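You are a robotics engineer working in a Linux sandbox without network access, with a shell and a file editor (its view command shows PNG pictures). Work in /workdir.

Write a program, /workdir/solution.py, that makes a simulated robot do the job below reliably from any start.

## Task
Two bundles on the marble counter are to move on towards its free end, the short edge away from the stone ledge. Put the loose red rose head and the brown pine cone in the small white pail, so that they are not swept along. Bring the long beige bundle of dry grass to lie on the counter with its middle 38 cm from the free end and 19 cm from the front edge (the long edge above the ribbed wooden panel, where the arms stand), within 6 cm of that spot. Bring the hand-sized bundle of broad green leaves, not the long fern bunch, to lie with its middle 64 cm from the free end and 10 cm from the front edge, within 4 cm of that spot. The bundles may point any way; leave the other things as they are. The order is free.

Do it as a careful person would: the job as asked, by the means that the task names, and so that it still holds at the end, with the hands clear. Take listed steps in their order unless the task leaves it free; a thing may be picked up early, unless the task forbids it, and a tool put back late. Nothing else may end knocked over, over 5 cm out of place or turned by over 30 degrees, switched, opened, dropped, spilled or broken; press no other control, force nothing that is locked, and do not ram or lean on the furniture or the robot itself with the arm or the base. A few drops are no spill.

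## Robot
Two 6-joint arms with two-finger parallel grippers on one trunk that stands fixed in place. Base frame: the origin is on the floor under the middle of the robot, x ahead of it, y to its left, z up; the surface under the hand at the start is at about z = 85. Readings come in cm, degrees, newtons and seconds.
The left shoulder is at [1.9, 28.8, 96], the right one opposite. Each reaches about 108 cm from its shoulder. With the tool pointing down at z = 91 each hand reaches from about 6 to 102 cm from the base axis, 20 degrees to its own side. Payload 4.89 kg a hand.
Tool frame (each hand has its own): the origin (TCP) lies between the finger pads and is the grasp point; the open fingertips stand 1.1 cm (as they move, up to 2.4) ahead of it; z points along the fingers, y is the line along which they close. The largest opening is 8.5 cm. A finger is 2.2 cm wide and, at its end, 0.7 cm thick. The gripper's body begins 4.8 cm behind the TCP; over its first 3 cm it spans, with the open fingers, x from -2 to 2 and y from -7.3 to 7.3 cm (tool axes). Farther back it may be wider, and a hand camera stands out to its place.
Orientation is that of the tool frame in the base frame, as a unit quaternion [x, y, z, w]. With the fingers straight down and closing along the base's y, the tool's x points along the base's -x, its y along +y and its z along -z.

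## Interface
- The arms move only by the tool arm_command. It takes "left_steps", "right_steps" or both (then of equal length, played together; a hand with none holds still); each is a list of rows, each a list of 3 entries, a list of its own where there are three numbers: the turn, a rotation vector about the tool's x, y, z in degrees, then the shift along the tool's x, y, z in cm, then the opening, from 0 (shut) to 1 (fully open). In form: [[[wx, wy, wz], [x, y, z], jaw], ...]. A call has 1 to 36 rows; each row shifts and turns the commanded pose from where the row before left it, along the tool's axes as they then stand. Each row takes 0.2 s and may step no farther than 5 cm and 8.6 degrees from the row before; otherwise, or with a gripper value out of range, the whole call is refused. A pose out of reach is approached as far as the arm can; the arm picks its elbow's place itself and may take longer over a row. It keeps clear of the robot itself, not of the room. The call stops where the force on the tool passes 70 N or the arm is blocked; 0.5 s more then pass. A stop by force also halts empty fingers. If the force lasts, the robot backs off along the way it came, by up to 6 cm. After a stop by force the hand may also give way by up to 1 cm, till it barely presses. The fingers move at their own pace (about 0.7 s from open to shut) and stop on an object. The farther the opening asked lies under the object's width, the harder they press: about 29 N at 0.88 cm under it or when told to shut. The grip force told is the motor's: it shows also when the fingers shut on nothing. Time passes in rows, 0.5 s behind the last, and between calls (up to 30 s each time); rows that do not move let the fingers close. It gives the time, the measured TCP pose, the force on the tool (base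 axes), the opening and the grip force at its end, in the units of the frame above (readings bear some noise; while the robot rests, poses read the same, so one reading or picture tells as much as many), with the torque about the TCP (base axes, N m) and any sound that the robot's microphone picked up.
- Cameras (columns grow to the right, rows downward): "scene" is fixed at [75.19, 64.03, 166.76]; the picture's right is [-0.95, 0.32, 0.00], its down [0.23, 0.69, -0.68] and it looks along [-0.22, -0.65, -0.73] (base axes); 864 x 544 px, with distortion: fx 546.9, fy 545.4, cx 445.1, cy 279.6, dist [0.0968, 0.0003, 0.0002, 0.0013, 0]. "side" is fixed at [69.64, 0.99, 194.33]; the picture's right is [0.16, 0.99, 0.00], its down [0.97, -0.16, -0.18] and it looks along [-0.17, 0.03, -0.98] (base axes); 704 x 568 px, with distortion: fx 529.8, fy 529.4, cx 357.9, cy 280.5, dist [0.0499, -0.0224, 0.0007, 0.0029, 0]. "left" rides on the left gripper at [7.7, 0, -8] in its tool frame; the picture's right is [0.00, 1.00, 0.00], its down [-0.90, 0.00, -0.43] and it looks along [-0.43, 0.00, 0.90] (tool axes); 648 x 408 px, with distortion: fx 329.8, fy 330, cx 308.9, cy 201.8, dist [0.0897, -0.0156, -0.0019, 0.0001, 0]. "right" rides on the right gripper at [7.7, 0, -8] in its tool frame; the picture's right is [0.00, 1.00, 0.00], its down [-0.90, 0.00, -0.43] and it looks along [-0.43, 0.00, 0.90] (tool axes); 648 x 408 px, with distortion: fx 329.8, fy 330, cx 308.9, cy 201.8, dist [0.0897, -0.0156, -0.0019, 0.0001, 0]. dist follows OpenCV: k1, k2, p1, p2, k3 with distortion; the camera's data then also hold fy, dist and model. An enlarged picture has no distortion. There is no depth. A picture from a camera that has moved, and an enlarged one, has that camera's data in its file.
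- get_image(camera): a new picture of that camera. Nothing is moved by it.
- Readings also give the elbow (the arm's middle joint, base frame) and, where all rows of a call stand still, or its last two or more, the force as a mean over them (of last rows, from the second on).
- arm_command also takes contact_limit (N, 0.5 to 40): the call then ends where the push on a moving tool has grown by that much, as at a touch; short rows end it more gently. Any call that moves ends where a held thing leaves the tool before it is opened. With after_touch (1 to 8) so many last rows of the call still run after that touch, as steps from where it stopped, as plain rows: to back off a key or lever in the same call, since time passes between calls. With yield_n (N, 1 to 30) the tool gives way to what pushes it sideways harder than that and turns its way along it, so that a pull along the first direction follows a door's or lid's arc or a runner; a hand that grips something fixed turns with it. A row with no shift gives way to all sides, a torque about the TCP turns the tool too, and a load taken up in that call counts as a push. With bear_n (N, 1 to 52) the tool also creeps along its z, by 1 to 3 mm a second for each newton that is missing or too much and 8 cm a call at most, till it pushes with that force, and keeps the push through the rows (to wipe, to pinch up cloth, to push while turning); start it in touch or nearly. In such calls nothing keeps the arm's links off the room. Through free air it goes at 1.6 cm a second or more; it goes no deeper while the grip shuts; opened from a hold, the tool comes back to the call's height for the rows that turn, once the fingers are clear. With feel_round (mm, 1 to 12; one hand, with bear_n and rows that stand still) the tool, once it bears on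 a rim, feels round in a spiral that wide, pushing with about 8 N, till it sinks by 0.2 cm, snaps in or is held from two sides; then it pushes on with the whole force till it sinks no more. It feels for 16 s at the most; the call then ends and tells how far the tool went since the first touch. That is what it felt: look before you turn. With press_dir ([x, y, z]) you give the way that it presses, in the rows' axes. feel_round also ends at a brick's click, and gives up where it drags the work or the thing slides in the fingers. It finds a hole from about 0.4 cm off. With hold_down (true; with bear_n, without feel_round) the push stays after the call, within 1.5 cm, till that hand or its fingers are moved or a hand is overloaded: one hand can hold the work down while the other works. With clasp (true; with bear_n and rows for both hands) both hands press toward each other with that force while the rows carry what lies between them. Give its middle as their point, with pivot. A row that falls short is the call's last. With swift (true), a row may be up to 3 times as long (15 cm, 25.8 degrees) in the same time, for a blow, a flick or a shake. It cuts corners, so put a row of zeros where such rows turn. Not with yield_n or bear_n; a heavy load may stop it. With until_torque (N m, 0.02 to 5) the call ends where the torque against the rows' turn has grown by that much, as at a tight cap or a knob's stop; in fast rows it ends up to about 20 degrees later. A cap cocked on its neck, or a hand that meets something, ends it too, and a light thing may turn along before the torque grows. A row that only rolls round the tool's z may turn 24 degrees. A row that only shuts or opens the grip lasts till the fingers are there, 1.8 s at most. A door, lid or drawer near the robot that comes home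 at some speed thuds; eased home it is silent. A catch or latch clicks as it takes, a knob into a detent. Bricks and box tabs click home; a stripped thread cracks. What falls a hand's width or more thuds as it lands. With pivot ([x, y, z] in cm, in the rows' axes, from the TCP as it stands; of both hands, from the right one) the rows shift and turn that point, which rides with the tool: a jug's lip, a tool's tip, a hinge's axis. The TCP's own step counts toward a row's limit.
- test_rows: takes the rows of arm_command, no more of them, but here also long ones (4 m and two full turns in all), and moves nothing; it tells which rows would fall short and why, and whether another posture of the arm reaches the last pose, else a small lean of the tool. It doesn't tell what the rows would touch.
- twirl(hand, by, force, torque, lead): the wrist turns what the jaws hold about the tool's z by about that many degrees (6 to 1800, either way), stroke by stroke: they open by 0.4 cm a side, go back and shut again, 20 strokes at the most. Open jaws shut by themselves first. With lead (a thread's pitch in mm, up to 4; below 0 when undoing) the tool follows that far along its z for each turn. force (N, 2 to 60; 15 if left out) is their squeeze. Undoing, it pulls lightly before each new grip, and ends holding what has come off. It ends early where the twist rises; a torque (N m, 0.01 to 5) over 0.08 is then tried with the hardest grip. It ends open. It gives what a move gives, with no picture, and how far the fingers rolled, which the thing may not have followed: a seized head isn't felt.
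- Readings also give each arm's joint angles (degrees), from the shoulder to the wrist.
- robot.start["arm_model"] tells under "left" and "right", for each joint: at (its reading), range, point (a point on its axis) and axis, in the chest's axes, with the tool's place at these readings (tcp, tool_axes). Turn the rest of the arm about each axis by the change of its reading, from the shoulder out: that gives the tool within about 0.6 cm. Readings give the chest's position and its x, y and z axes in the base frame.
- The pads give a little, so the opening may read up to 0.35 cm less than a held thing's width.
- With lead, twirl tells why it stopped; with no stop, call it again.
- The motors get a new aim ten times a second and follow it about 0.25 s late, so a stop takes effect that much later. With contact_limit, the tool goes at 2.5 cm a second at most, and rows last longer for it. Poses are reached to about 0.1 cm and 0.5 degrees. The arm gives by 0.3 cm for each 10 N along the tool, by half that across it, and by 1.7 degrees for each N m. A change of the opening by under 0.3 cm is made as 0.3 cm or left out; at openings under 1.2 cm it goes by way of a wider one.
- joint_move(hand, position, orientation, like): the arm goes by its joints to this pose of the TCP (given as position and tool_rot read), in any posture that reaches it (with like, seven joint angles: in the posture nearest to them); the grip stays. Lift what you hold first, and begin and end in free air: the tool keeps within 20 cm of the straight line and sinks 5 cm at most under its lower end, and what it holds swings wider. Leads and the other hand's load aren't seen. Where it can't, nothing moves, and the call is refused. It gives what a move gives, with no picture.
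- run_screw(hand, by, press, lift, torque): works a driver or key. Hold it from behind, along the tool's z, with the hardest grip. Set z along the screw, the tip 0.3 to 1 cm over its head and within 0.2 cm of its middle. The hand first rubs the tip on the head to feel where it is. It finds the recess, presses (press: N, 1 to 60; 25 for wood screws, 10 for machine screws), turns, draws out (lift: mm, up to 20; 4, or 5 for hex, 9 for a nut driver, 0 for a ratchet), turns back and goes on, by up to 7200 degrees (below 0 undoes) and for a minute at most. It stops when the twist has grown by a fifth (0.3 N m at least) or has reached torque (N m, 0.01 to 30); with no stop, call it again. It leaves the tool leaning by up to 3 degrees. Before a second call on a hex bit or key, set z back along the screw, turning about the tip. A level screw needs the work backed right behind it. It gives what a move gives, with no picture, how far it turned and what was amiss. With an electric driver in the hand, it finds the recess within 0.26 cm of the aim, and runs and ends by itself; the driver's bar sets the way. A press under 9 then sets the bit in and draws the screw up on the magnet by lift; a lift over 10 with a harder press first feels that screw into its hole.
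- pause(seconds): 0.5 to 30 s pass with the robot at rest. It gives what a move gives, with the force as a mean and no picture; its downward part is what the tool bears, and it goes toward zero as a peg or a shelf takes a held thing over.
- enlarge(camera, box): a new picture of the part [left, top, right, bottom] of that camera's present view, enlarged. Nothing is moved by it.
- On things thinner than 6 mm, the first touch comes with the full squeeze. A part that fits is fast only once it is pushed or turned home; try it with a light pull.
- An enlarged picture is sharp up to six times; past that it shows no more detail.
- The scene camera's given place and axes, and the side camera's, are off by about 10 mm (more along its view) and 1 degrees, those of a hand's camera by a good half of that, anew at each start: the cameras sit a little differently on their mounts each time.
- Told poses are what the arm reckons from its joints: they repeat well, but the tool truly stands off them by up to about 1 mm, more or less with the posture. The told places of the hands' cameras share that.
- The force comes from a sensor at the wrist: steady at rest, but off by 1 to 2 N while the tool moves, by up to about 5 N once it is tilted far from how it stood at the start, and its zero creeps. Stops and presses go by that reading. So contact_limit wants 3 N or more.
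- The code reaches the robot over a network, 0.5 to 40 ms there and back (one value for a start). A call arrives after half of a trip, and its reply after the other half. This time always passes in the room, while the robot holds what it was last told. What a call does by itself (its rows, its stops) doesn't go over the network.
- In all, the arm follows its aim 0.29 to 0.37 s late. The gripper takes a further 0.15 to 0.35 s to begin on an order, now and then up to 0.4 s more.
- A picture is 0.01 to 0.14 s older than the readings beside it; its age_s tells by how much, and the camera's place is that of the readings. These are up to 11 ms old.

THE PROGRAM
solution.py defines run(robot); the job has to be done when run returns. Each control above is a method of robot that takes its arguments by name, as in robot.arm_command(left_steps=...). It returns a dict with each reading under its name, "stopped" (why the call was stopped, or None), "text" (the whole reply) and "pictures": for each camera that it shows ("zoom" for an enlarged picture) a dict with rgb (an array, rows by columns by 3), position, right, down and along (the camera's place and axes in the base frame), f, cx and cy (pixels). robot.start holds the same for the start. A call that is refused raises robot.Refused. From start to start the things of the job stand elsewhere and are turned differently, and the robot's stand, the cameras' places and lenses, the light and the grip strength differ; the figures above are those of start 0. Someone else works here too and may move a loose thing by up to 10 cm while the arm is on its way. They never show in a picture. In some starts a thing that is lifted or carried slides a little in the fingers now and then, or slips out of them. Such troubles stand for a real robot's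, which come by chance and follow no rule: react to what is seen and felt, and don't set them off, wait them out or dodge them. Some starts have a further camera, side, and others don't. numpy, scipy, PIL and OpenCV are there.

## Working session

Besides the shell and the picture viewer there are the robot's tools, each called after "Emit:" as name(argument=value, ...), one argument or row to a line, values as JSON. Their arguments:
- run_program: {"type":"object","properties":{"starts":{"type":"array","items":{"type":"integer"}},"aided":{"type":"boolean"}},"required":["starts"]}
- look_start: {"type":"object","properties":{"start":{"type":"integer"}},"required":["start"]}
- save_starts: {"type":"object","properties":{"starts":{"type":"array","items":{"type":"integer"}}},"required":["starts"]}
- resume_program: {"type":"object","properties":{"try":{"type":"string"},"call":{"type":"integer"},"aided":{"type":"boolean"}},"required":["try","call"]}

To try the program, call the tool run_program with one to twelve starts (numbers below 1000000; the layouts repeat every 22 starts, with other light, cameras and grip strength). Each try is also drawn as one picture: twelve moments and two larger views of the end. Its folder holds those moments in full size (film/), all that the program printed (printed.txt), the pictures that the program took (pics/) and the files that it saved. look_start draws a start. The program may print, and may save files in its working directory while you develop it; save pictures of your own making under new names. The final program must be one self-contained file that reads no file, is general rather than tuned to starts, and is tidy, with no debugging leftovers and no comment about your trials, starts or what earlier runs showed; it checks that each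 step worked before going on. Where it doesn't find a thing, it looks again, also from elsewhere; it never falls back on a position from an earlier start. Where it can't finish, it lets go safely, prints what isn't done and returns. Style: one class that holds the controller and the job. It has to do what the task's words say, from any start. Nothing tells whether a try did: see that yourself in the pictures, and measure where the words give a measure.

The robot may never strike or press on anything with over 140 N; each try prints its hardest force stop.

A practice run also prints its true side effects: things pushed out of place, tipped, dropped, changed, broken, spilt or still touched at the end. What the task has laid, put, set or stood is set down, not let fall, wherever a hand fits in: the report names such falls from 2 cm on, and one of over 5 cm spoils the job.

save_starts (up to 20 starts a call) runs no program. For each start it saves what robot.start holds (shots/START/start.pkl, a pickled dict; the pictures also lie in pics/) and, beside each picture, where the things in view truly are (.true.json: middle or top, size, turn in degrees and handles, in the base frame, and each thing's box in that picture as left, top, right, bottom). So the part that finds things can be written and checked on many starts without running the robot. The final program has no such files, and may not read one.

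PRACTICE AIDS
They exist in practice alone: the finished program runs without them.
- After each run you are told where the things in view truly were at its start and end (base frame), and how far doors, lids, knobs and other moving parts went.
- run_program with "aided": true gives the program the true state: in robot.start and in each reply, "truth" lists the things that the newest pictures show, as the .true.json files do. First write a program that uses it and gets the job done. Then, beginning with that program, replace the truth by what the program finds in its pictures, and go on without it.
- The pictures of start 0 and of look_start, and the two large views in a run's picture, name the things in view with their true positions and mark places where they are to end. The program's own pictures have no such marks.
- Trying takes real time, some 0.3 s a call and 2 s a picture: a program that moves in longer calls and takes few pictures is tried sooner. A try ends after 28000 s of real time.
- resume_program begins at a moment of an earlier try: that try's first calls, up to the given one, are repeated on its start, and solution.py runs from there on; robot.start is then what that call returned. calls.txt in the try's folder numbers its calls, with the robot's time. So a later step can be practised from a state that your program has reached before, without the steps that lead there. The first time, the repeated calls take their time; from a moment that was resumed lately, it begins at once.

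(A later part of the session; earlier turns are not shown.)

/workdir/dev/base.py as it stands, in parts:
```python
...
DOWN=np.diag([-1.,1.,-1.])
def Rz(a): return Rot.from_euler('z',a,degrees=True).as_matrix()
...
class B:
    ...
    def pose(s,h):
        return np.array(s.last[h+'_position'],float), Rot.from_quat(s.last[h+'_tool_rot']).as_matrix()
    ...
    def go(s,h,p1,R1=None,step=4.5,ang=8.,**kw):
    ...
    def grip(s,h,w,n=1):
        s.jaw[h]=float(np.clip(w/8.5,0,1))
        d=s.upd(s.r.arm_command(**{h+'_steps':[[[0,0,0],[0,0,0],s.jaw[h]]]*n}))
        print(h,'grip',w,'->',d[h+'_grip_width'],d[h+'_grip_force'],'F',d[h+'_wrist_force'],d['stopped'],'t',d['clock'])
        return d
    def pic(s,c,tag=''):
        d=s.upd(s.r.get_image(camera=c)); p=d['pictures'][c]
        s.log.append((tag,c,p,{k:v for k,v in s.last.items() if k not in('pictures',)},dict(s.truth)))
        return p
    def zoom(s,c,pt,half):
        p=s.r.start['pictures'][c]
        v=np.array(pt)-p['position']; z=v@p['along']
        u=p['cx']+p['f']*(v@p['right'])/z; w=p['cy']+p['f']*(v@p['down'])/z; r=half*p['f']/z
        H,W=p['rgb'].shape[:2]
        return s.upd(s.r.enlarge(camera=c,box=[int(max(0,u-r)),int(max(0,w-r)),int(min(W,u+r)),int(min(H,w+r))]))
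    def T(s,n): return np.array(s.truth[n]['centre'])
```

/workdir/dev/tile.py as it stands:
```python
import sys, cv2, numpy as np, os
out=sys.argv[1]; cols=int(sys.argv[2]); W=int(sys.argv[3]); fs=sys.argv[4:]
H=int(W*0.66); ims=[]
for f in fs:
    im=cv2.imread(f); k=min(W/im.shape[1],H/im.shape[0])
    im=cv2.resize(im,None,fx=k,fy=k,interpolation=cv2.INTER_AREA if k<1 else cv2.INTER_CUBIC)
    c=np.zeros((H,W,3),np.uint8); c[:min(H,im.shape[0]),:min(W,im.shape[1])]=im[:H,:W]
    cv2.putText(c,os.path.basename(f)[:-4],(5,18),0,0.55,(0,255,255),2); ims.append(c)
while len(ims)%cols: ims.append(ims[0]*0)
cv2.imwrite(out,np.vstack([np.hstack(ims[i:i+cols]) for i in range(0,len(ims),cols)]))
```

View /workdir/dev/t.png

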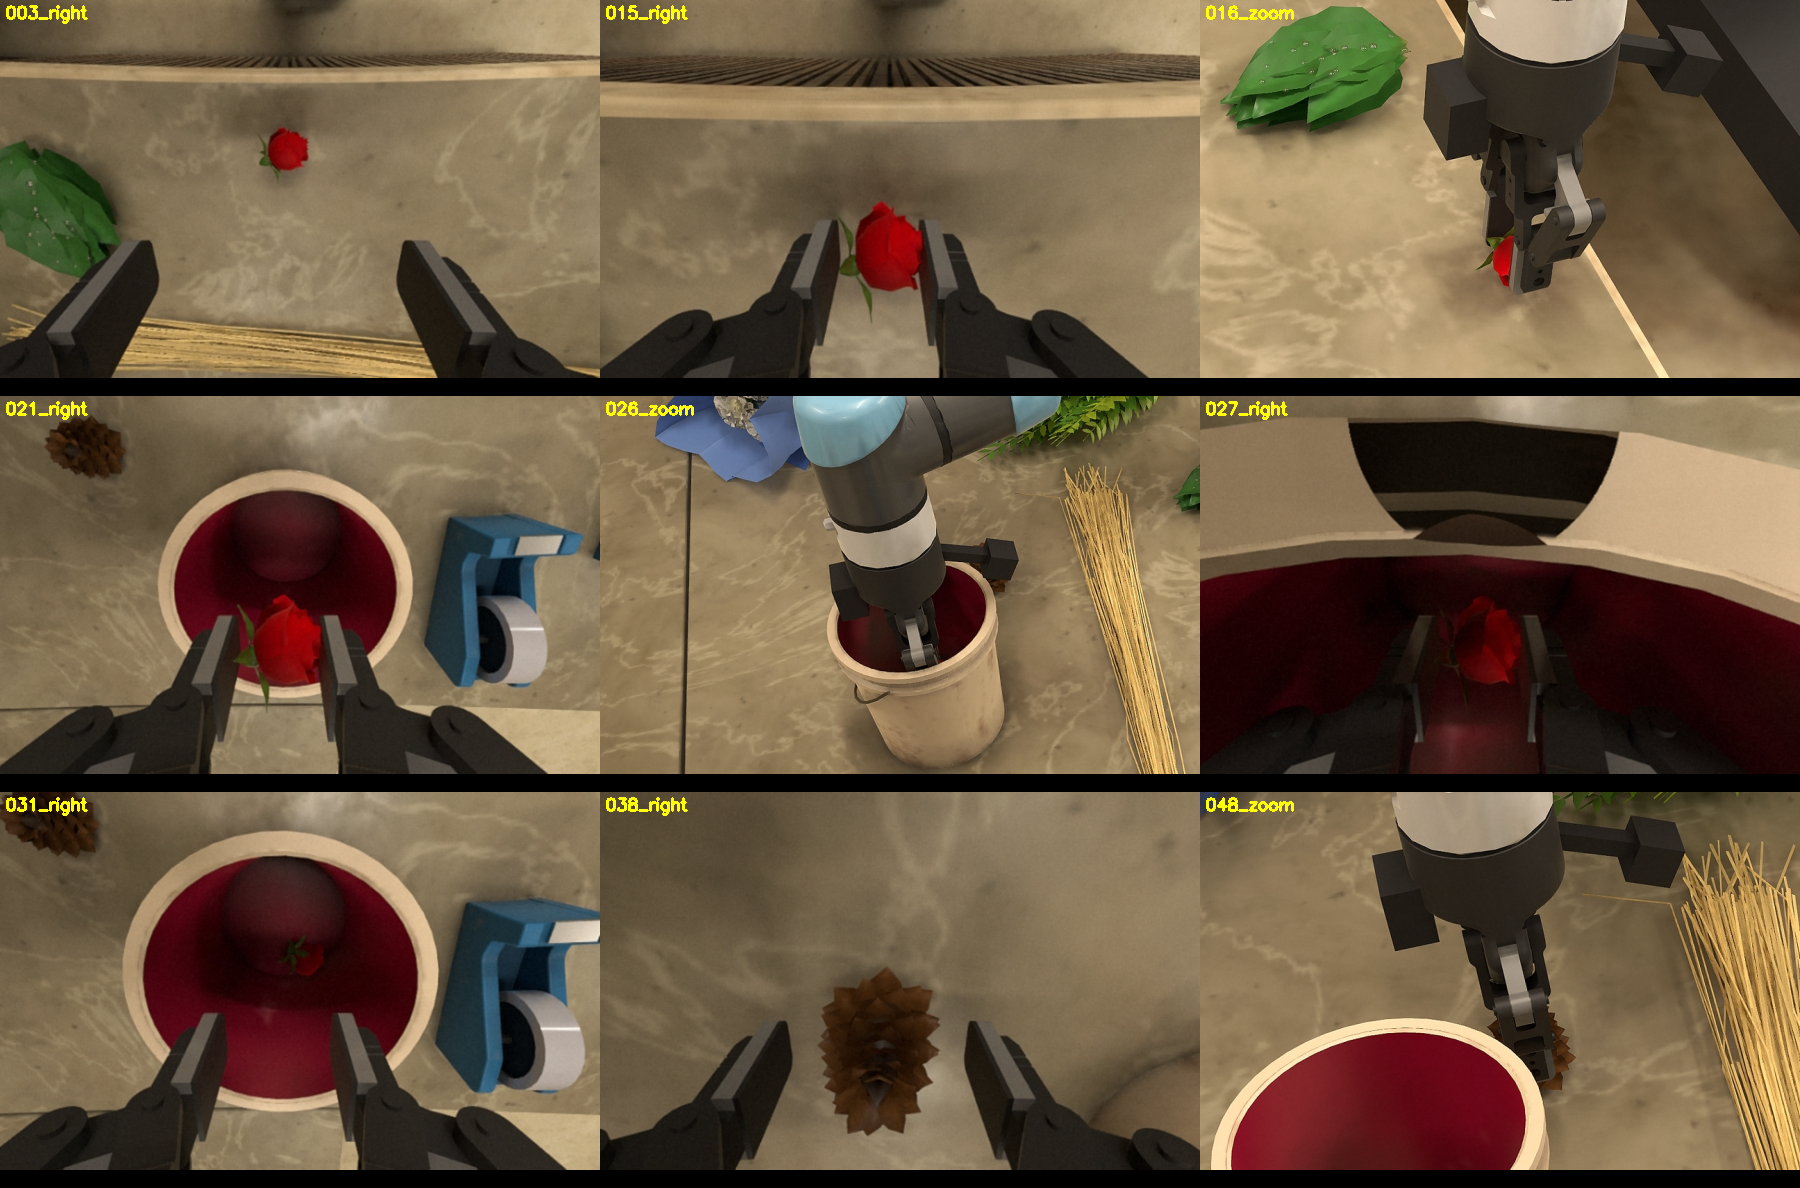

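```bash
cd /workdir; cat > dev/e2.py <<'E'
def run(robot):
    s=B(robot)
    rose=s.T('rose head'); pail=s.T('dye pail'); cone=s.T('pine cone'); lv=s.T('bundle of washed leaves'); gr=s.T('dry grass bundle')
    ct=np.array(s.truth['marble counter']['top']); fx=ct[0]-14; ey=ct[1]+51
    h='right'
    d=s.go('left',[45,35,124],DOWN)
    s.go(h,[cone[0],cone[1],108],DOWN); s.grip(h,6.5)
    s.go(h,[cone[0],cone[1],87.8],DOWN,step=2)
    for w in (4.5,4.2,3.9,3.6,3.3,3.0,2.7,2.4):
        d=s.grip(h,w)
        if d[h+'_grip_force']>10: break
    s.pic(h)
    s.go(h,[cone[0],cone[1],105],DOWN,step=2); s.pic(h)
    d=s.go(h,[pail[0],pail[1],104],DOWN)
    d=s.grip(h,d[h+'_grip_width']+1.5); print([l for l in d['text'].split('\n') if 'sound' in l or 'hear' in l or 'thud' in l])
    s.pic(h)
    s.go(h,[rose[0],rose[1],104],DOWN); s.grip(h,6.5)
    s.go(h,[rose[0],rose[1],87.8],DOWN,step=2)
    for w in (3.6,3.3,3.0,2.7,2.4,2.1):
        d=s.grip(h,w)
        if d[h+'_grip_force']>5: break
    s.go(h,[rose[0],rose[1],105],DOWN)
    d=s.go(h,[pail[0],pail[1],104],DOWN)
    d=s.grip(h,d[h+'_grip_width']+1.5); s.pic(h)
    # leaves: push along +y with the fingers apart along x
    R=Rz(90)@DOWN
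    s.go(h,[lv[0],lv[1]-7,104],R); s.grip(h,5); s.pic(h)
    s.go(h,[lv[0],lv[1]-7,90],R)
    d=s.go(h,[lv[0],lv[1]-7,85],R,step=.5,contact_limit=4)
    p,_=s.pose(h); z=p[2]+0.4
    s.go(h,[lv[0],lv[1]-7,z],R)
    for k in range(1,5):
        s.go(h,[lv[0],lv[1]-7+5.5*k,z],R,step=1); s.pic(h); print(s.truth['bundle of washed leaves'])
    s.zoom('scene',s.T('bundle of washed leaves'),14)
    s.go(h,[lv[0],lv[1]+13,z],R); s.go(h,[lv[0],lv[1]+13,105],R); s.go(h,[45,-30,115],DOWN)
    h='left'
    s.go(h,[gr[0],gr[1],105],Rz(-90)@DOWN); s.pic(h)
    R=Rz(-90)@DOWN
    s.go(h,[gr[0],gr[1],87.8],R,step=2); s.pic(h)
    for w in (5,4.5,4.2,3.9,3.6,3.3,3.0,2.7,2.4,2.1,1.8):
        d=s.grip(h,w)
        if d[h+'_grip_force']>10: break
    s.pic(h); print(s.truth['dry grass bundle'])
    s.go(h,[gr[0],gr[1],90.8],R,step=1); s.pic('scene'); print(s.truth['dry grass bundle'],s.last['left_ft_torque'])
    s.go(h,[fx+19,ey-38,90.8],R,step=2); s.pic(h); print(s.truth['dry grass bundle'])
    s.go(h,[fx+19,ey-38,87.8],R,step=1); s.grip(h,7)
    s.go(h,[fx+19,ey-38,110],R); s.pic(h); print(s.truth['dry grass bundle'])
E
cat dev/base.py dev/e2.py > solution.py
```

```text
(no output)
```

Emit:
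run_program(
  starts=[0],
  aided=true,
)

```text
start 0: the program ran to its end; ended at 82 s after 60 calls; force stops 0; side effects: none; picture: runs/004_start0/film.png
truly, at the start (base frame, cm): rose head middle [39.9, -5.7, 86.7], turned 116.0 degrees; dye pail middle [81.3, -0.6, 92.5], turned 65.0 degrees; pine cone middle [74.0, -16.8, 87.8], turned 121.0 degrees; dry grass bundle middle [62.0, 3.0, 87.7], turned 0.0 degrees; marble counter top [49.0, 10.0, 85.0], turned -90.0 degrees; bundle of washed leaves middle [45.4, -22.7, 86.7], turned 0.0 degrees
truly, at the end (base frame, cm): rose head middle [83.8, -3.2, 86.6], turned -18.0 degrees; dye pail middle [81.3, -0.6, 92.5], turned 65.0 degrees; pine cone middle [78.9, -2.0, 86.8], turned 31.0 degrees; dry grass bundle middle [54.4, 20.6, 88.8], turned 3.0 degrees; marble counter top [49.0, 10.0, 85.0], turned -90.0 degrees; bundle of washed leaves middle [45.5, -3.0, 86.7], turned -17.0 degrees; fern bunch middle [52.0, -43.2, 89.4], turned -90.0 degrees; blue tape dispenser roll middle [80.6, 35.5, 92.1], turned to -0.0 degrees (shut 0.0, open 360.0); rose petal middle [36.5, -46.3, 85.1], turned 110.0 degrees; tape dispenser middle [80.4, 37.8, 89.3], turned -86.0 degrees; small tape dispenser middle [87.5, 18.5, 88.9], turned 2.0 degrees; blue small tape dispenser roll middle [89.6, 18.5, 91.4], turned to -0.0 degrees (shut 0.0, open 360.0); rose petal middle [62.2, 60.2, 85.2], turned -100.0 degrees
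truly, parts that move: blue small tape dispenser roll turns from 0 (shut) to 360 (open) degrees: -0 at the start, -0 to -0 on the way, -0 at the end; blue tape dispenser roll turns from 0 (shut) to 360 (open) degrees: -0 at the start, -0 to -0 on the way, -0 at the end
s', 'centre': [46.2, -13.9, 86.7], 'size': [11.7, 8.8, 3.5], 'yaw': -14.0, 'tilt': 0, 'foot_top_z': [85.0, 88.5]}
right go [ 45.4  -13.2   87.51] -> [ 45.41 -13.2   87.51] ang 0.4 F [0.3, -0.8, 0.4] w 5.03 0.1 stop None [] t 53.5
{'name': 'bundle of washed leaves', 'centre': [46.2, -8.4, 86.7], 'size': [11.7, 8.8, 3.5], 'yaw': -14.0, 'tilt': 0, 'foot_top_z': [85.0, 88.5]}
right go [45.4  -7.7  87.51] -> [45.4  -7.66 87.54] ang 0.4 F [0.4, -0.8, 0.7] w 5.03 0.1 stop None [] t 55.4
{'name': 'bundle of washed leaves', 'centre': [46.1, -2.9, 86.7], 'size': [11.7, 8.8, 3.5], 'yaw': -17.0, 'tilt': 0, 'foot_top_z': [85.0, 88.5]}
right go [45.4  -9.7  87.51] -> [45.43 -9.69 87.5 ] ang 0.3 F [0.6, 0.0, 1.2] w 4.99 0.0 stop None [] t 56.4
right go [ 45.4  -9.7 105. ] -> [ 45.42  -9.75 105.02] ang 0.4 F [0.8, -0.5, 1.4] w 4.99 0.0 stop None [] t 57.9
right go [ 45. -30. 115.] -> [ 44.99 -29.94 114.94] ang 0.2 F [0.9, 0.0, 1.2] w 4.99 0.1 stop None [] t 61.0
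left go [ 62.   3. 105.] -> [ 62.     2.94 104.97] ang 0.2 F [-0.3, 0.3, 0.1] w 8.5 0.1 stop None [] t 64.1
left go [62.   3.  87.8] -> [61.97  3.14 87.75] ang 0.2 F [-0.3, 0.0, 0.0] w 8.5 0.1 stop None [] t 66.6
left grip 5 -> 5.03 0.0 F [-0.5, -0.2, -0.2] None t 68.1
left grip 4.5 -> 4.76 5.3 F [-0.2, 0.7, 2.7] None t 69.4
left grip 4.2 -> 4.72 11.1 F [-0.4, 0.1, 2.9] None t 70.5
{'name': 'dry grass bundle', 'centre': [61.3, 3.0, 87.8], 'size': [13.3, 71.8, 5.5], 'yaw': 0.0, 'tilt': 0, 'foot_top_z': [85.0, 90.5]}
left go [62.   3.  90.8] -> [61.95  2.96 90.71] ang 0.3 F [-0.6, 0.4, -0.9] w 4.41 3.9 stop None [] t 71.8
{'name': 'dry grass bundle', 'centre': [60.9, 2.7, 90.1], 'size': [13.3, 71.8, 5.5], 'yaw': 4.0, 'tilt': 9, 'foot_top_z': [85.5, 94.8]} [-0.04, -0.07, 0.0]
left go [54.  23.  90.8] -> [54.04 23.03 90.85] ang 0.3 F [-0.4, -0.3, 0.0] w 4.21 0.0 stop stopped in row 11 (left hand): the held thing left the tool; the commanded pose is now the measured one [] t 75.0
{'name': 'dry grass bundle', 'centre': [54.7, 20.6, 88.8], 'size': [13.3, 71.8, 5.5], 'yaw': 4.0, 'tilt': 13, 'foot_top_z': [84.2, 93.3]}
left go [54.  23.  87.8] -> [54.56 23.02 89.24] ang 1.6 F [7.3, 2.2, 29.6] w 4.91 18.2 stop None [] t 77.5
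left grip 7 -> 6.98 0.0 F [-0.6, 0.2, -0.7] None t 80.3
left go [ 54.  23. 110.] -> [ 53.97  22.98 108.22] ang 1.5 F [-0.6, 0.6, -0.6] w 6.98 0.0 stop None [] t 82.0
{'name': 'dry grass bundle', 'centre': [54.4, 20.6, 88.8], 'size': [13.3, 71.8, 5.5], 'yaw': 3.0, 'tilt': 13, 'foot_top_z': [84.2, 93.3]}
```

```bash
cd /workdir; cut -c1-200 runs/004_start0/printed.txt | head -42; cd runs/004_start0/pics; ls *.png | tr '\n' ' '; python3 ../../../dev/tile.py ../../../dev/t.png 4 450 $(ls *.png | grep -v ^000)
```

```text
left go [ 45.  35. 124.] -> [ 45.01  34.98 124.02] ang 0.4 F [-0.4, -0.5, -0.3] w 8.5 0.0 stop None [] t 1.8
right go [ 74.  -16.8 108. ] -> [ 73.98 -16.74 107.99] ang 0.1 F [0.9, -0.2, 1.1] w 8.5 0.0 stop None [] t 4.0
right grip 6.5 -> 6.51 0.1 F [0.4, -0.6, 0.7] None t 5.3
right go [ 74.  -16.8  87.8] -> [ 74.01 -16.72  87.78] ang 0.1 F [-0.6, -1.3, 0.5] w 6.51 0.0 stop None [] t 8.2
right grip 4.5 -> 4.52 0.1 F [0.2, -1.1, 1.2] None t 9.7
right grip 4.2 -> 4.21 0.0 F [-0.2, -1.5, 0.9] None t 11.3
right grip 3.9 -> 3.94 0.6 F [0.3, -1.1, 1.3] None t 12.8
right grip 3.6 -> 3.94 16.3 F [0.2, -1.3, 1.2] None t 14.8
right go [ 74.  -16.8 105. ] -> [ 73.96 -16.85 105.  ] ang 0.1 F [0.8, 0.4, 0.3] w 3.94 16.5 stop None [] t 17.3
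right go [ 81.3  -0.6 104. ] -> [ 81.3   -0.54 104.01] ang 0.5 F [0.1, -0.6, 0.8] w 3.63 0.1 stop stopped in row 4 (right hand): the held thing left the tool; the commanded pose is now the measured on
right grip 5.13 -> 5.11 0.1 F [0.0, -0.8, 0.0] None t 20.0
[]
right go [ 39.9  -5.7 104. ] -> [ 39.85  -5.77 104.01] ang 0.2 F [1.2, -0.1, 0.7] w 5.11 0.0 stop None [] t 22.9
right grip 6.5 -> 6.51 0.0 F [1.3, -0.1, 1.1] None t 24.0
right go [39.9 -5.7 87.8] -> [39.88 -5.73 87.86] ang 0.2 F [0.8, -0.2, 0.6] w 6.51 0.0 stop None [] t 26.4
right grip 3.6 -> 3.63 0.0 F [0.8, -1.0, 0.7] None t 27.9
right grip 3.3 -> 3.31 0.0 F [0.8, -0.7, 0.5] None t 29.5
right grip 3.0 -> 3.16 2.4 F [0.4, -1.0, 1.0] None t 30.8
right grip 2.7 -> 2.96 4.6 F [0.5, -0.8, 1.1] None t 31.9
right grip 2.4 -> 2.77 7.9 F [0.4, -1.0, 4.0] None t 33.0
right go [ 39.9  -5.7 105. ] -> [ 39.88  -5.75 104.94] ang 0.0 F [0.6, -0.2, 0.7] w 2.73 7.1 stop None [] t 34.5
right go [ 81.3  -0.6 104. ] -> [ 81.29  -0.45 104.18] ang 0.0 F [0.5, -0.1, 0.2] w 2.73 7.0 stop None [] t 37.3
right grip 4.23 -> 4.21 0.0 F [0.5, -0.4, 0.8] None t 38.5
right go [ 45.4 -29.7 104. ] -> [ 45.4  -29.75 103.9 ] ang 0.5 F [0.9, -0.6, 0.5] w 4.21 0.0 stop None [] t 41.8
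right grip 5 -> 4.99 0.1 F [0.6, -0.1, 0.4] None t 43.1
right go [ 45.4 -29.7  90. ] -> [ 45.44 -29.74  90.03] ang 0.1 F [1.4, -0.5, 0.6] w 4.99 0.0 stop None [] t 44.6
right go [ 45.4 -29.7  85. ] -> [ 45.49 -29.7   87.11] ang 0.2 F [1.4, -0.1, 2.4] w 4.99 0.1 stop stopped in row 9 (right hand): the force on the tool changed by as much as was asked; the commanded po
right go [ 45.4  -29.7   87.51] -> [ 45.31 -29.77  87.48] ang 0.1 F [1.0, 0.4, 0.8] w 4.99 0.0 stop None [] t 47.8
right go [ 45.4  -24.2   87.51] -> [ 45.49 -24.15  87.5 ] ang 0.2 F [0.6, -0.2, 1.3] w 5.03 0.0 stop None [] t 49.7
{'name': 'bundle of washed leaves', 'centre': [46.3, -19.4, 86.7], 'size': [11.7, 8.8, 3.5], 'yaw': -10.0, 'tilt': 0, 'foot_top_z': [85.0, 88.5]}
right go [ 45.4  -18.7   87.51] -> [ 45.43 -18.7   87.47] ang 0.7 F [0.5, -1.6, 1.3] w 5.03 0.5 stop None [] t 51.6
{'name': 'bundle of washed leaves', 'centre': [46.2, -13.9, 86.7], 'size': [11.7, 8.8, 3.5], 'yaw': -14.0, 'tilt': 0, 'foot_top_z': [85.0, 88.5]}
right go [ 45.4  -13.2   87.51] -> [ 45.41 -13.2   87.51] ang 0.4 F [0.3, -0.8, 0.4] w 5.03 0.1 stop None [] t 53.5
{'name': 'bundle of washed leaves', 'centre': [46.2, -8.4, 86.7], 'size': [11.7, 8.8, 3.5], 'yaw': -14.0, 'tilt': 0, 'foot_top_z': [85.0, 88.5]}
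right go [45.4  -7.7  87.51] -> [45.4  -7.66 87.54] ang 0.4 F [0.4, -0.8, 0.7] w 5.03 0.1 stop None [] t 55.4
{'name': 'bundle of washed leaves', 'centre': [46.1, -2.9, 86.7], 'size': [11.7, 8.8, 3.5], 'yaw': -17.0, 'tilt': 0, 'foot_top_z': [85.0, 88.5]}
right go [45.4  -9.7  87.51] -> [45.43 -9.69 87.5 ] ang 0.3 F [0.6, 0.0, 1.2] w 4.99 0.0 stop None [] t 56.4
right go [ 45.4  -9.7 105. ] -> [ 45.42  -9.75 105.02] ang 0.4 F [0.8, -0.5, 1.4] w 4.99 0.0 stop None [] t 57.9
right go [ 45. -30. 115.] -> [ 44.99 -29.94 114.94] ang 0.2 F [0.9, 0.0, 1.2] w 4.99 0.1 stop None [] t 61.0
left go [ 62.   3. 105.] -> [ 62.     2.94 104.97] ang 0.2 F [-0.3, 0.3, 0.1] w 8.5 0.1 stop None [] t 64.1
left go [62.   3.  87.8] -> [61.97  3.14 87.75] ang 0.2 F [-0.3, 0.0, 0.0] w 8.5 0.1 stop None [] t 66.6
left grip 5 -> 5.03 0.0 F [-0.5, -0.2, -0.2] None t 68.1
000_left.png 000_right.png 000_scene.png 000_side.png 011_right.png 014_right.png 017_right.png 033_right.png 036_right.png 043_right.png 045_right.png 047_right.png 050_right.png 051_zoom.png 057_left.png 060_left.png 064_left.png 067_scene.png 069_left.png 074_left.png 
```

View /workdir/dev/t.png

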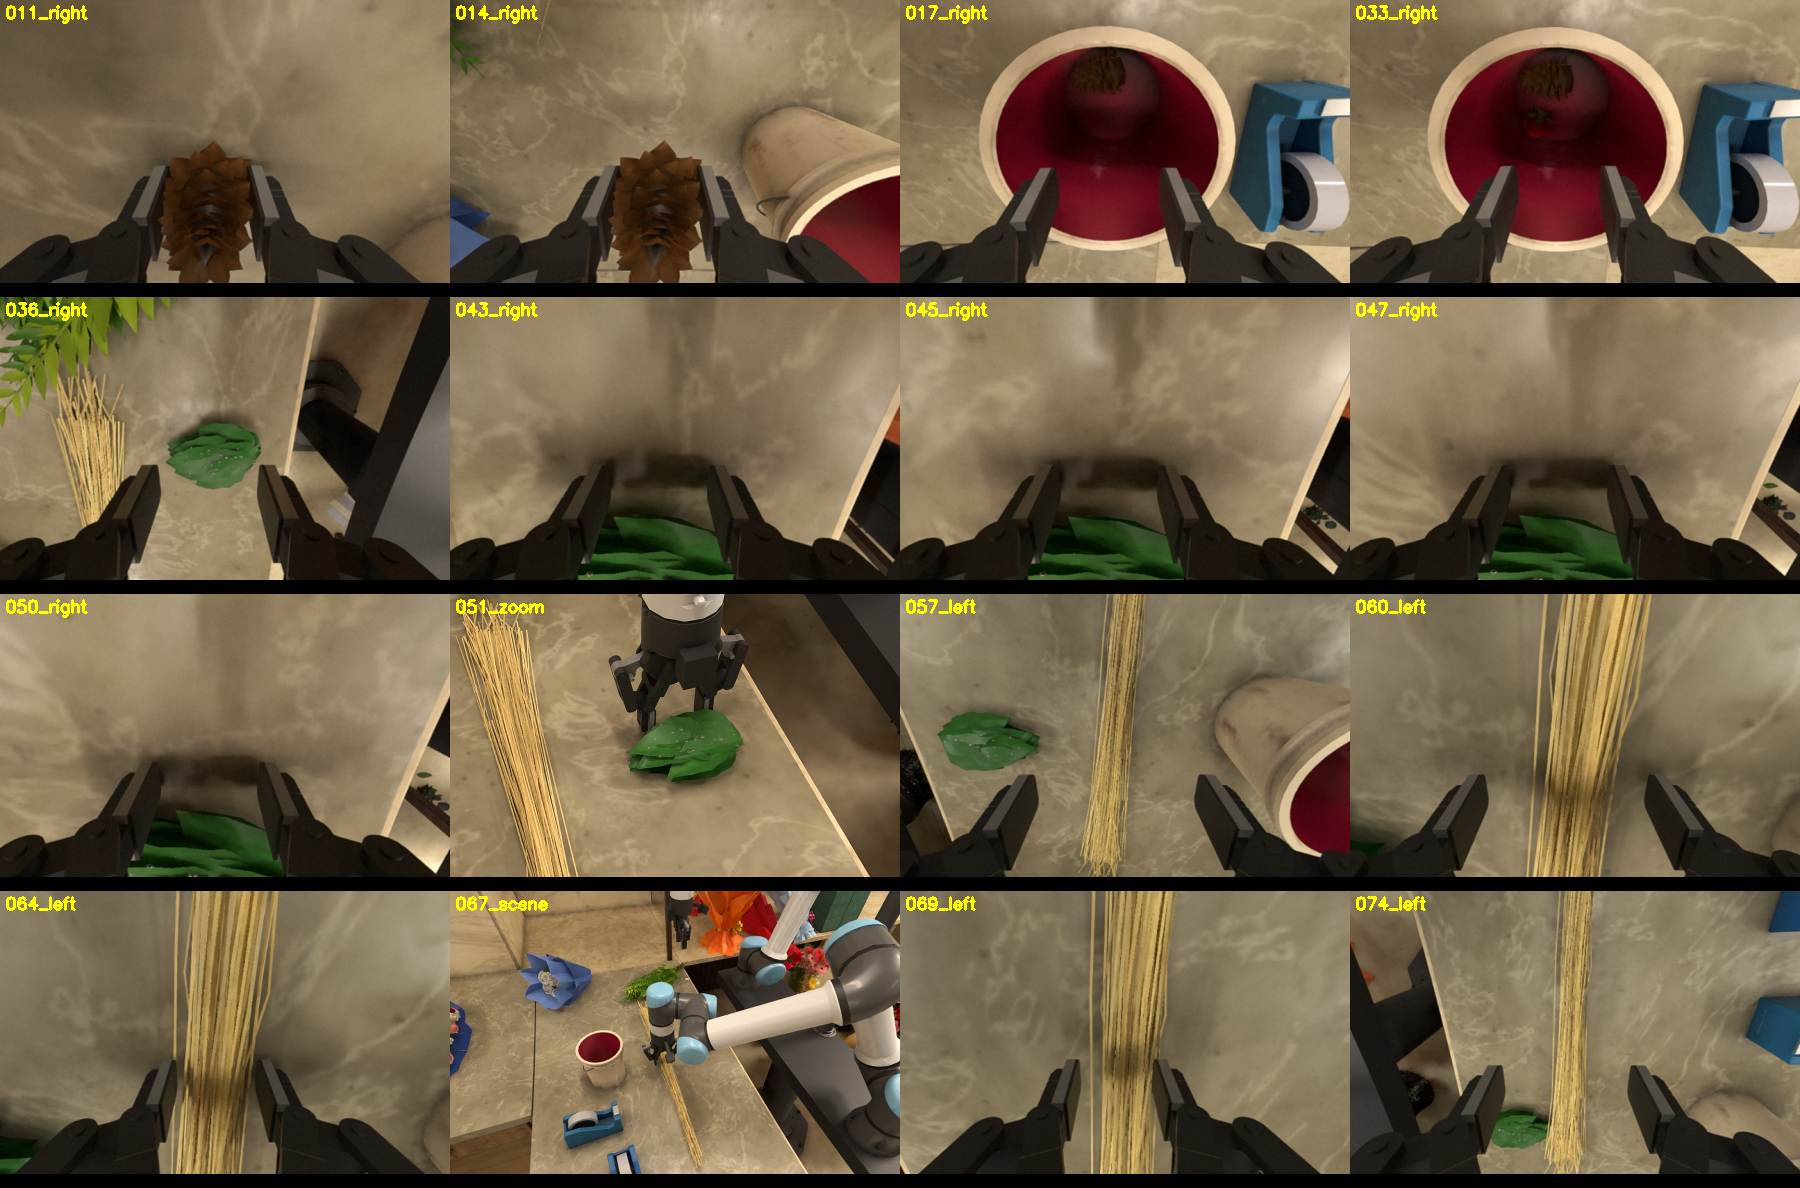

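```bash
cd /workdir; cat > dev/e3.py <<'E'
def run(robot):
    s=B(robot)
    rose=s.T('rose head'); pail=s.T('dye pail'); cone=s.T('pine cone'); lv=s.T('bundle of washed leaves'); gr=s.T('dry grass bundle')
    ct=np.array(s.truth['marble counter']['top']); fx=ct[0]-14; ey=ct[1]+51
    h='right'
    d=s.go('left',[45,40,124],DOWN)
    s.go(h,[cone[0],cone[1],108],DOWN); s.grip(h,6.5)
    s.go(h,[cone[0],cone[1],87.6],DOWN,step=2)
    s.grip(h,3.0,3)
    for p in ([0,0,91],[0,-5,91],[0,-5,105],[-4,0,105],[0,-5,105],[0,-5,91],[0,0,91],[0,0,87.7]):
        d=s.go(h,[cone[0]+p[0],cone[1]+p[1],p[2]],DOWN,step=2); s.pic(h); print('    ',s.truth['pine cone']['centre'],s.truth['pine cone']['tilt'])
        if d['stopped']: break
    s.grip(h,6.5); p,_=s.pose(h); s.go(h,[p[0],p[1],105],DOWN)
    s.go(h,[rose[0],rose[1],104],DOWN)
    s.go(h,[rose[0],rose[1],87.8],DOWN,step=2)
    for w in (3.0,2.4,1.8,1.2,0):
        d=s.grip(h,w)
    s.go(h,[rose[0],rose[1],91],DOWN); s.go(h,[rose[0],rose[1],87.9],DOWN,step=1); s.grip(h,6.5); s.pic(h)
    s.go(h,[rose[0],rose[1],105],DOWN);  s.go(h,[45,-30,115],DOWN)
    h='left'
    R=Rz(-90)@DOWN
    s.go(h,[gr[0]+.5,gr[1],105],R)
    s.go(h,[gr[0]+.5,gr[1],87.6],R,step=2)
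    for w in (4.5,4.0,3.5,3.0):
        d=s.grip(h,w)
    s.pic(h); print(s.truth['dry grass bundle'])
    s.go(h,[fx+19,ey-38,87.8],Rz(10)@R,step=1.5); s.pic(h); print(s.truth['dry grass bundle'])
    s.grip(h,7)
    s.go(h,[fx+19,ey-38,110]); s.pic(h); print(s.truth['dry grass bundle'])
E
cat dev/base.py dev/e3.py > solution.py
```

```text
(no output)
```

Emit:
run_program(
  starts=[0,22,44],
  aided=true,
)

```text
start 0: the program ran to its end; ended at 63 s after 48 calls; force stops 0; side effects: rose head broken; picture: runs/005_start0/film.png
truly, at the start (base frame, cm): rose head middle [39.9, -5.7, 86.7], turned 116.0 degrees; dye pail middle [81.3, -0.6, 92.5], turned 65.0 degrees; pine cone middle [74.0, -16.8, 87.8], turned 121.0 degrees; dry grass bundle middle [62.0, 3.0, 87.7], turned 0.0 degrees; marble counter top [49.0, 10.0, 85.0], turned -90.0 degrees; bundle of washed leaves middle [45.4, -22.7, 86.7], turned 0.0 degrees
truly, at the end (base frame, cm): rose head middle [40.2, -5.4, 86.7], turned 114.0 degrees; dye pail middle [81.3, -0.6, 92.5], turned 65.0 degrees; pine cone middle [77.3, -21.9, 87.8], turned 146.0 degrees; dry grass bundle middle [53.4, 22.5, 87.7], turned 13.0 degrees; marble counter top [49.0, 10.0, 85.0], turned -90.0 degrees; bundle of washed leaves middle [45.4, -22.7, 86.7], turned 0.0 degrees; fern bunch middle [52.0, -43.2, 89.4], turned -90.0 degrees; blue tape dispenser roll middle [80.6, 35.5, 92.1], turned to -0.0 degrees (shut 0.0, open 360.0); rose petal middle [36.5, -46.3, 85.1], turned 110.0 degrees; tape dispenser middle [80.4, 37.8, 89.3], turned -86.0 degrees; blue small tape dispenser roll middle [89.6, 18.5, 91.4], turned to -0.0 degrees (shut 0.0, open 360.0); small tape dispenser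 middle [87.5, 18.5, 88.9], turned 2.0 degrees
truly, parts that move: blue small tape dispenser roll turns from 0 (shut) to 360 (open) degrees: -0 at the start, -0 to -0 on the way, -0 at the end; blue tape dispenser roll turns from 0 (shut) to 360 (open) degrees: -0 at the start, -0 to -0 on the way, -0 at the end
0.0 stop None [] t 21.5
     [77.3, -21.9, 87.8] 0
right go [ 74.  -16.8  87.7] -> [ 74.03 -16.77  87.74] ang 0.3 F [1.3, 0.0, 1.2] w 3.0 0.0 stop None [] t 22.6
     [77.3, -21.9, 87.8] 0
right grip 6.5 -> 6.51 0.1 F [1.3, 0.0, 1.1] None t 23.9
right go [ 74.03 -16.77 105.  ] -> [ 74.04 -16.89 105.06] ang 0.2 F [0.3, -0.4, 0.5] w 6.51 0.1 stop None [] t 25.4
right go [ 39.9  -5.7 104. ] -> [ 39.85  -5.65 103.94] ang 0.3 F [0.5, -1.4, 0.5] w 6.51 0.0 stop None [] t 27.7
right go [39.9 -5.7 87.8] -> [39.82 -5.73 87.88] ang 0.2 F [0.8, -0.4, 0.6] w 6.51 0.0 stop None [] t 30.2
right grip 3.0 -> 3.16 3.2 F [0.6, -0.4, 2.4] None t 31.7
right grip 2.4 -> 2.73 8.7 F [0.5, -0.8, 3.6] None t 33.0
right grip 1.8 -> 2.22 12.5 F [0.3, -0.5, 4.2] None t 34.1
right grip 1.2 -> 1.79 12.9 F [0.5, -1.0, 3.5] None t 36.1
right grip 0 -> 1.36 24.6 F [0.0, -0.5, 4.9] None t 37.1
right go [39.9 -5.7 91. ] -> [39.89 -5.69 90.89] ang 0.3 F [1.0, -0.3, 0.1] w 1.33 22.8 stop None [] t 38.0
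right go [39.9 -5.7 87.9] -> [39.94 -5.62 87.97] ang 0.3 F [0.0, -1.0, 4.3] w 1.33 23.0 stop None [] t 39.3
right grip 6.5 -> 6.55 0.0 F [0.0, -0.7, 0.5] None t 41.0
right go [ 39.9  -5.7 105. ] -> [ 39.79  -5.68 105.07] ang 0.3 F [1.0, -0.6, 0.9] w 6.55 0.2 stop None [] t 42.5
right go [ 45. -30. 115.] -> [ 44.98 -30.03 114.94] ang 0.3 F [0.6, -0.8, 0.7] w 6.55 0.1 stop None [] t 44.4
left go [ 62.5   3.  105. ] -> [ 62.47   3.03 104.88] ang 0.1 F [-0.4, 0.4, -0.1] w 8.5 0.1 stop None [] t 47.7
left go [62.5  3.  87.6] -> [62.58  3.05 87.65] ang 0.2 F [-0.5, 0.5, 0.2] w 8.5 0.0 stop None [] t 50.2
left grip 4.5 -> 4.84 6.6 F [0.0, 0.5, 2.9] None t 51.9
left grip 4.0 -> 4.68 17.8 F [0.0, 1.0, 3.9] None t 53.2
left grip 3.5 -> 4.56 25.5 F [-0.3, 0.9, 5.6] None t 54.7
left grip 3.0 -> 4.56 26.2 F [-0.3, 0.7, 5.5] None t 55.6
{'name': 'dry grass bundle', 'centre': [62.0, 3.0, 87.8], 'size': [13.3, 71.8, 5.5], 'yaw': 1.0, 'tilt': 1, 'foot_top_z': [84.9, 90.7]}
left go [54.  23.  87.8] -> [53.91 22.84 87.94] ang 0.6 F [0.6, -3.1, 6.3] w 4.49 22.8 stop None [] t 59.4
{'name': 'dry grass bundle', 'centre': [53.3, 22.5, 87.9], 'size': [13.3, 71.8, 5.5], 'yaw': 13.0, 'tilt': 2, 'foot_top_z': [84.7, 91.0]}
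left grip 7 -> 7.06 0.1 F [-0.7, 0.0, 0.0] None t 61.3
left go [ 54.  23. 110.] -> [ 53.85  22.86 109.71] ang 0.5 F [-0.1, 0.0, -0.5] w 7.06 0.0 stop None [] t 63.0
{'name': 'dry grass bundle', 'centre': [53.4, 22.5, 87.7], 'size': [13.3, 71.8, 5.5], 'yaw': 13.0, 'tilt': 0, 'foot_top_z': [85.0, 90.5]}

start 22: the program ran to its end; ended at 69 s after 48 calls; force stops 0; side effects: rose head broken; picture: runs/005_start22/film.png
truly, at the start (base frame, cm): rose head middle [39.9, -5.7, 86.7], turned 116.0 degrees; dye pail middle [81.3, -0.6, 92.5], turned 65.0 degrees; pine cone middle [74.0, -16.8, 87.8], turned 121.0 degrees; dry grass bundle middle [62.0, 3.0, 87.7], turned 0.0 degrees; marble counter top [49.0, 10.0, 85.0], turned -90.0 degrees; bundle of washed leaves middle [45.4, -22.7, 86.7], turned 0.0 degrees; fern bunch middle [52.0, -43.2, 89.4], turned -90.0 degrees
truly, at the end (base frame, cm): rose head middle [40.0, -5.5, 86.7], turned 114.0 degrees; dye pail middle [81.3, -0.6, 92.5], turned 65.0 degrees; pine cone middle [76.6, -22.8, 87.8], turned 126.0 degrees; dry grass bundle middle [53.3, 22.4, 87.7], turned 14.0 degrees; marble counter top [49.0, 10.0, 85.0], turned -90.0 degrees; bundle of washed leaves middle [45.4, -22.7, 86.7], turned 0.0 degrees; fern bunch middle [52.0, -43.2, 89.4], turned -90.0 degrees; blue tape dispenser roll middle [80.6, 35.5, 92.1], turned to -0.0 degrees (shut 0.0, open 360.0); rose petal middle [36.6, -46.3, 85.1], turned 110.0 degrees; tape dispenser middle [80.4, 37.8, 89.3], turned -86.0 degrees; blue small tape dispenser roll middle [89.6, 18.5, 91.4], turned to -0.0 degrees (shut 0.0, open 360.0); small tape dispenser middle [87.5, 18.5, 88.9], turned 2.0 degrees
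truly, parts that move: blue small tape dispenser roll turns from 0 (shut) to 360 (open) degrees: -0 at the start, -0 to -0 on the way, -0 at the end; blue tape dispenser roll turns from 0 (shut) to 360 (open) degrees: -0 at the start, -0 to -0 on the way, -0 at the end
 3.04 0.1 stop None [] t 25.1
     [76.6, -22.8, 87.8] 0
right go [ 74.  -16.8  87.7] -> [ 74.11 -16.78  87.79] ang 0.5 F [0.2, 0.4, 0.9] w 3.04 0.0 stop None [] t 26.4
     [76.6, -22.8, 87.8] 0
right grip 6.5 -> 6.57 0.1 F [0.7, 0.4, 0.8] None t 27.7
right go [ 74.09 -16.78 105.  ] -> [ 74.02 -16.8  105.05] ang 0.3 F [0.5, 0.5, 0.4] w 6.57 0.0 stop None [] t 29.1
right go [ 39.9  -5.7 104. ] -> [ 39.83  -5.66 103.92] ang 0.2 F [0.2, -0.6, 0.9] w 6.57 0.0 stop None [] t 31.5
right go [39.9 -5.7 87.8] -> [39.89 -5.68 87.8 ] ang 0.2 F [0.1, 1.0, 0.7] w 6.57 0.1 stop None [] t 33.9
right grip 3.0 -> 3.08 3.8 F [0.4, 0.4, 1.6] None t 35.6
right grip 2.4 -> 3.36 0.5 F [0.2, 0.4, 0.8] None t 37.8
right grip 1.8 -> 2.04 10.0 F [0.3, 0.3, 1.2] None t 38.9
right grip 1.2 -> 1.55 14.3 F [0.4, 0.4, 1.1] None t 41.2
right grip 0 -> 1.27 42.2 F [0.1, 0.5, 1.0] None t 43.0
right go [39.9 -5.7 91. ] -> [39.92 -5.68 91.05] ang 0.2 F [0.6, 1.1, 0.3] w 1.27 41.8 stop None [] t 43.9
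right go [39.9 -5.7 87.9] -> [39.89 -5.68 87.84] ang 0.2 F [-0.2, -0.2, 1.1] w 1.27 42.3 stop None [] t 45.3
right grip 6.5 -> 6.48 0.0 F [-0.5, 0.2, 0.9] None t 47.2
right go [ 39.9  -5.7 105. ] -> [ 39.94  -5.7  105.  ] ang 0.3 F [0.2, 0.6, -0.3] w 6.48 0.0 stop None [] t 48.8
right go [ 45. -30. 115.] -> [ 44.99 -30.03 115.  ] ang 0.4 F [0.2, 1.0, -0.4] w 6.48 0.0 stop None [] t 50.6
left go [ 62.5   3.  105. ] -> [ 62.51   3.01 104.95] ang 0.0 F [-0.2, 0.3, -0.4] w 8.53 0.3 stop None [] t 53.8
left go [62.5  3.  87.6] -> [62.59  2.99 87.63] ang 0.0 F [-0.4, 0.4, 0.2] w 8.53 0.2 stop None [] t 56.3
left grip 4.5 -> 4.72 5.3 F [-0.1, 0.1, 2.6] None t 57.7
left grip 4.0 -> 4.44 18.9 F [0.3, 1.8, 6.3] None t 59.6
left grip 3.5 -> 4.35 36.8 F [0.9, 1.5, 5.8] None t 60.6
left grip 3.0 -> 4.35 37.2 F [0.6, 1.2, 5.7] None t 61.5
{'name': 'dry grass bundle', 'centre': [62.0, 2.9, 87.8], 'size': [13.3, 71.8, 5.5], 'yaw': 2.0, 'tilt': 1, 'foot_top_z': [84.8, 90.8]}
left go [54.  23.  87.8] -> [53.88 22.79 87.99] ang 0.5 F [0.7, -3.6, 7.4] w 4.33 35.1 stop None [] t 65.2
{'name': 'dry grass bundle', 'centre': [53.3, 22.4, 87.9], 'size': [13.3, 71.8, 5.5], 'yaw': 13.0, 'tilt': 2, 'foot_top_z': [84.7, 91.0]}
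left grip 7 -> 7.08 0.1 F [0.3, 0.0, -0.1] None t 66.9
left go [ 54.  23. 110.] -> [ 53.89  22.75 109.76] ang 0.7 F [0.0, 0.1, -0.9] w 7.08 0.0 stop None [] t 68.5
{'name': 'dry grass bundle', 'centre': [53.3, 22.4, 87.7], 'size': [13.3, 71.8, 5.5], 'yaw': 14.0, 'tilt': 0, 'foot_top_z': [85.0, 90.5]}

start 44: the program ran to its end; ended at 67 s after 48 calls; force stops 0; side effects: rose head broken; picture: runs/005_start44/film.png
truly, at the start (base frame, cm): rose head middle [39.9, -5.7, 86.7], turned 116.0 degrees; dye pail middle [81.3, -0.6, 92.5], turned 65.0 degrees; pine cone middle [74.0, -16.8, 87.8], turned 121.0 degrees; dry grass bundle middle [62.0, 3.0, 87.7], turned 0.0 degrees; marble counter top [49.0, 10.0, 85.0], turned -90.0 degrees; bundle of washed leaves middle [45.4, -22.7, 86.7], turned 0.0 degrees; fern bunch middle [52.0, -43.2, 89.4], turned -90.0 degrees
truly, at the end (base frame, cm): rose head middle [40.1, -5.5, 86.7], turned 114.0 degrees; dye pail middle [81.3, -0.6, 92.5], turned 65.0 degrees; pine cone middle [74.0, -16.9, 87.8], turned 119.0 degrees; dry grass bundle middle [53.4, 22.4, 87.7], turned 13.0 degrees; marble counter top [49.0, 10.0, 85.0], turned -90.0 degrees; bundle of washed leaves middle [45.4, -22.7, 86.7], turned 0.0 degrees; fern bunch middle [52.0, -43.2, 89.4], turned -90.0 degrees; blue tape dispenser roll middle [80.6, 35.5, 92.1], turned to -0.0 degrees (shut 0.0, open 360.0); rose petal middle [36.5, -46.3, 85.1], turned 110.0 degrees; tape dispenser middle [80.4, 37.8, 89.3], turned -86.0 degrees; blue small tape dispenser roll middle [89.6, 18.5, 91.4], turned to -0.0 degrees (shut 0.0, open 360.0); small tape dispenser middle [87.5, 18.5, 88.9], turned 2.0 degrees
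truly, parts that move: blue small tape dispenser roll turns from 0 (shut) to 360 (open) degrees: -0 at the start, -0 to -0 on the way, -0 at the end; blue tape dispenser roll turns from 0 (shut) to 360 (open) degrees: -0 at the start, -0 to -0 on the way, -0 at the end
33.3 stop None [] t 21.9
     [73.9, -16.9, 91.1] 1
right go [ 74.  -16.8  87.7] -> [ 74.02 -16.83  87.73] ang 0.6 F [0.4, 0.5, -0.2] w 4.04 33.5 stop None [] t 23.0
     [74.0, -16.9, 87.9] 0
right grip 6.5 -> 6.48 0.1 F [0.2, 0.5, 0.1] None t 24.3
right go [ 74.02 -16.83 105.  ] -> [ 74.01 -16.85 105.  ] ang 0.1 F [-0.1, 0.6, -1.0] w 6.48 0.0 stop None [] t 25.8
right go [ 39.9  -5.7 104. ] -> [ 39.91  -5.71 104.08] ang 0.2 F [0.5, 0.7, -0.6] w 6.48 0.2 stop None [] t 28.0
right go [39.9 -5.7 87.8] -> [39.89 -5.63 87.78] ang 0.1 F [-0.2, 0.1, 0.3] w 6.48 0.0 stop None [] t 30.5
right grip 3.0 -> 3.12 3.2 F [-1.0, 0.5, 1.3] None t 32.0
right grip 2.4 -> 2.76 0.1 F [0.1, 0.1, -0.2] None t 34.0
right grip 1.8 -> 2.04 8.2 F [0.1, 0.2, -0.1] None t 35.8
right grip 1.2 -> 1.56 12.9 F [0.1, 0.4, 0.2] None t 37.8
right grip 0 -> 1.28 38.0 F [0.1, 0.2, -0.1] None t 39.7
right go [39.9 -5.7 91. ] -> [39.86 -5.75 91.01] ang 0.3 F [0.0, 0.7, -0.8] w 1.28 37.2 stop None [] t 40.6
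right go [39.9 -5.7 87.9] -> [39.93 -5.66 87.85] ang 0.3 F [-0.6, 0.4, 0.1] w 1.28 38.4 stop None [] t 42.1
right grip 6.5 -> 6.52 0.0 F [-0.6, 0.2, 0.3] None t 43.8
right go [ 39.9  -5.7 105. ] -> [ 39.88  -5.72 105.04] ang 0.3 F [0.1, 0.4, -0.4] w 6.52 0.1 stop None [] t 45.3
right go [ 45. -30. 115.] -> [ 45.02 -29.97 114.92] ang 0.4 F [0.4, 0.1, -0.3] w 6.52 0.1 stop None [] t 47.2
left go [ 62.5   3.  105. ] -> [ 62.47   2.92 104.91] ang 0.2 F [0.3, 0.2, 0.2] w 8.52 0.1 stop None [] t 50.3
left go [62.5  3.  87.6] -> [62.59  3.09 87.67] ang 0.0 F [0.3, 0.1, 0.5] w 8.52 0.1 stop None [] t 52.8
left grip 4.5 -> 4.72 7.6 F [-0.3, 0.1, 4.9] None t 55.1
left grip 4.0 -> 4.56 21.3 F [0.3, 0.5, 6.0] None t 57.1
left grip 3.5 -> 4.48 34.4 F [0.3, 1.6, 5.4] None t 58.7
left grip 3.0 -> 4.48 34.7 F [0.5, 1.4, 5.0] None t 59.5
{'name': 'dry grass bundle', 'centre': [62.0, 2.9, 87.8], 'size': [13.3, 71.8, 5.5], 'yaw': 2.0, 'tilt': 1, 'foot_top_z': [84.8, 90.8]}
left go [54.  23.  87.8] -> [53.95 22.79 87.95] ang 0.8 F [2.1, -4.5, 11.2] w 4.4 32.1 stop None [] t 63.3
{'name': 'dry grass bundle', 'centre': [53.3, 22.4, 87.8], 'size': [13.3, 71.8, 5.5], 'yaw': 13.0, 'tilt': 1, 'foot_top_z': [84.8, 90.8]}
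left grip 7 -> 7.08 0.1 F [0.2, -0.1, 0.3] None t 65.2
left go [ 54.  23. 110.] -> [ 53.69  22.89 109.72] ang 0.8 F [0.7, 0.3, -0.3] w 7.08 0.0 stop None [] t 66.9
{'name': 'dry grass bundle', 'centre': [53.4, 22.4, 87.7], 'size': [13.3, 71.8, 5.5], 'yaw': 13.0, 'tilt': 0, 'foot_top_z': [85.0, 90.5]}
```

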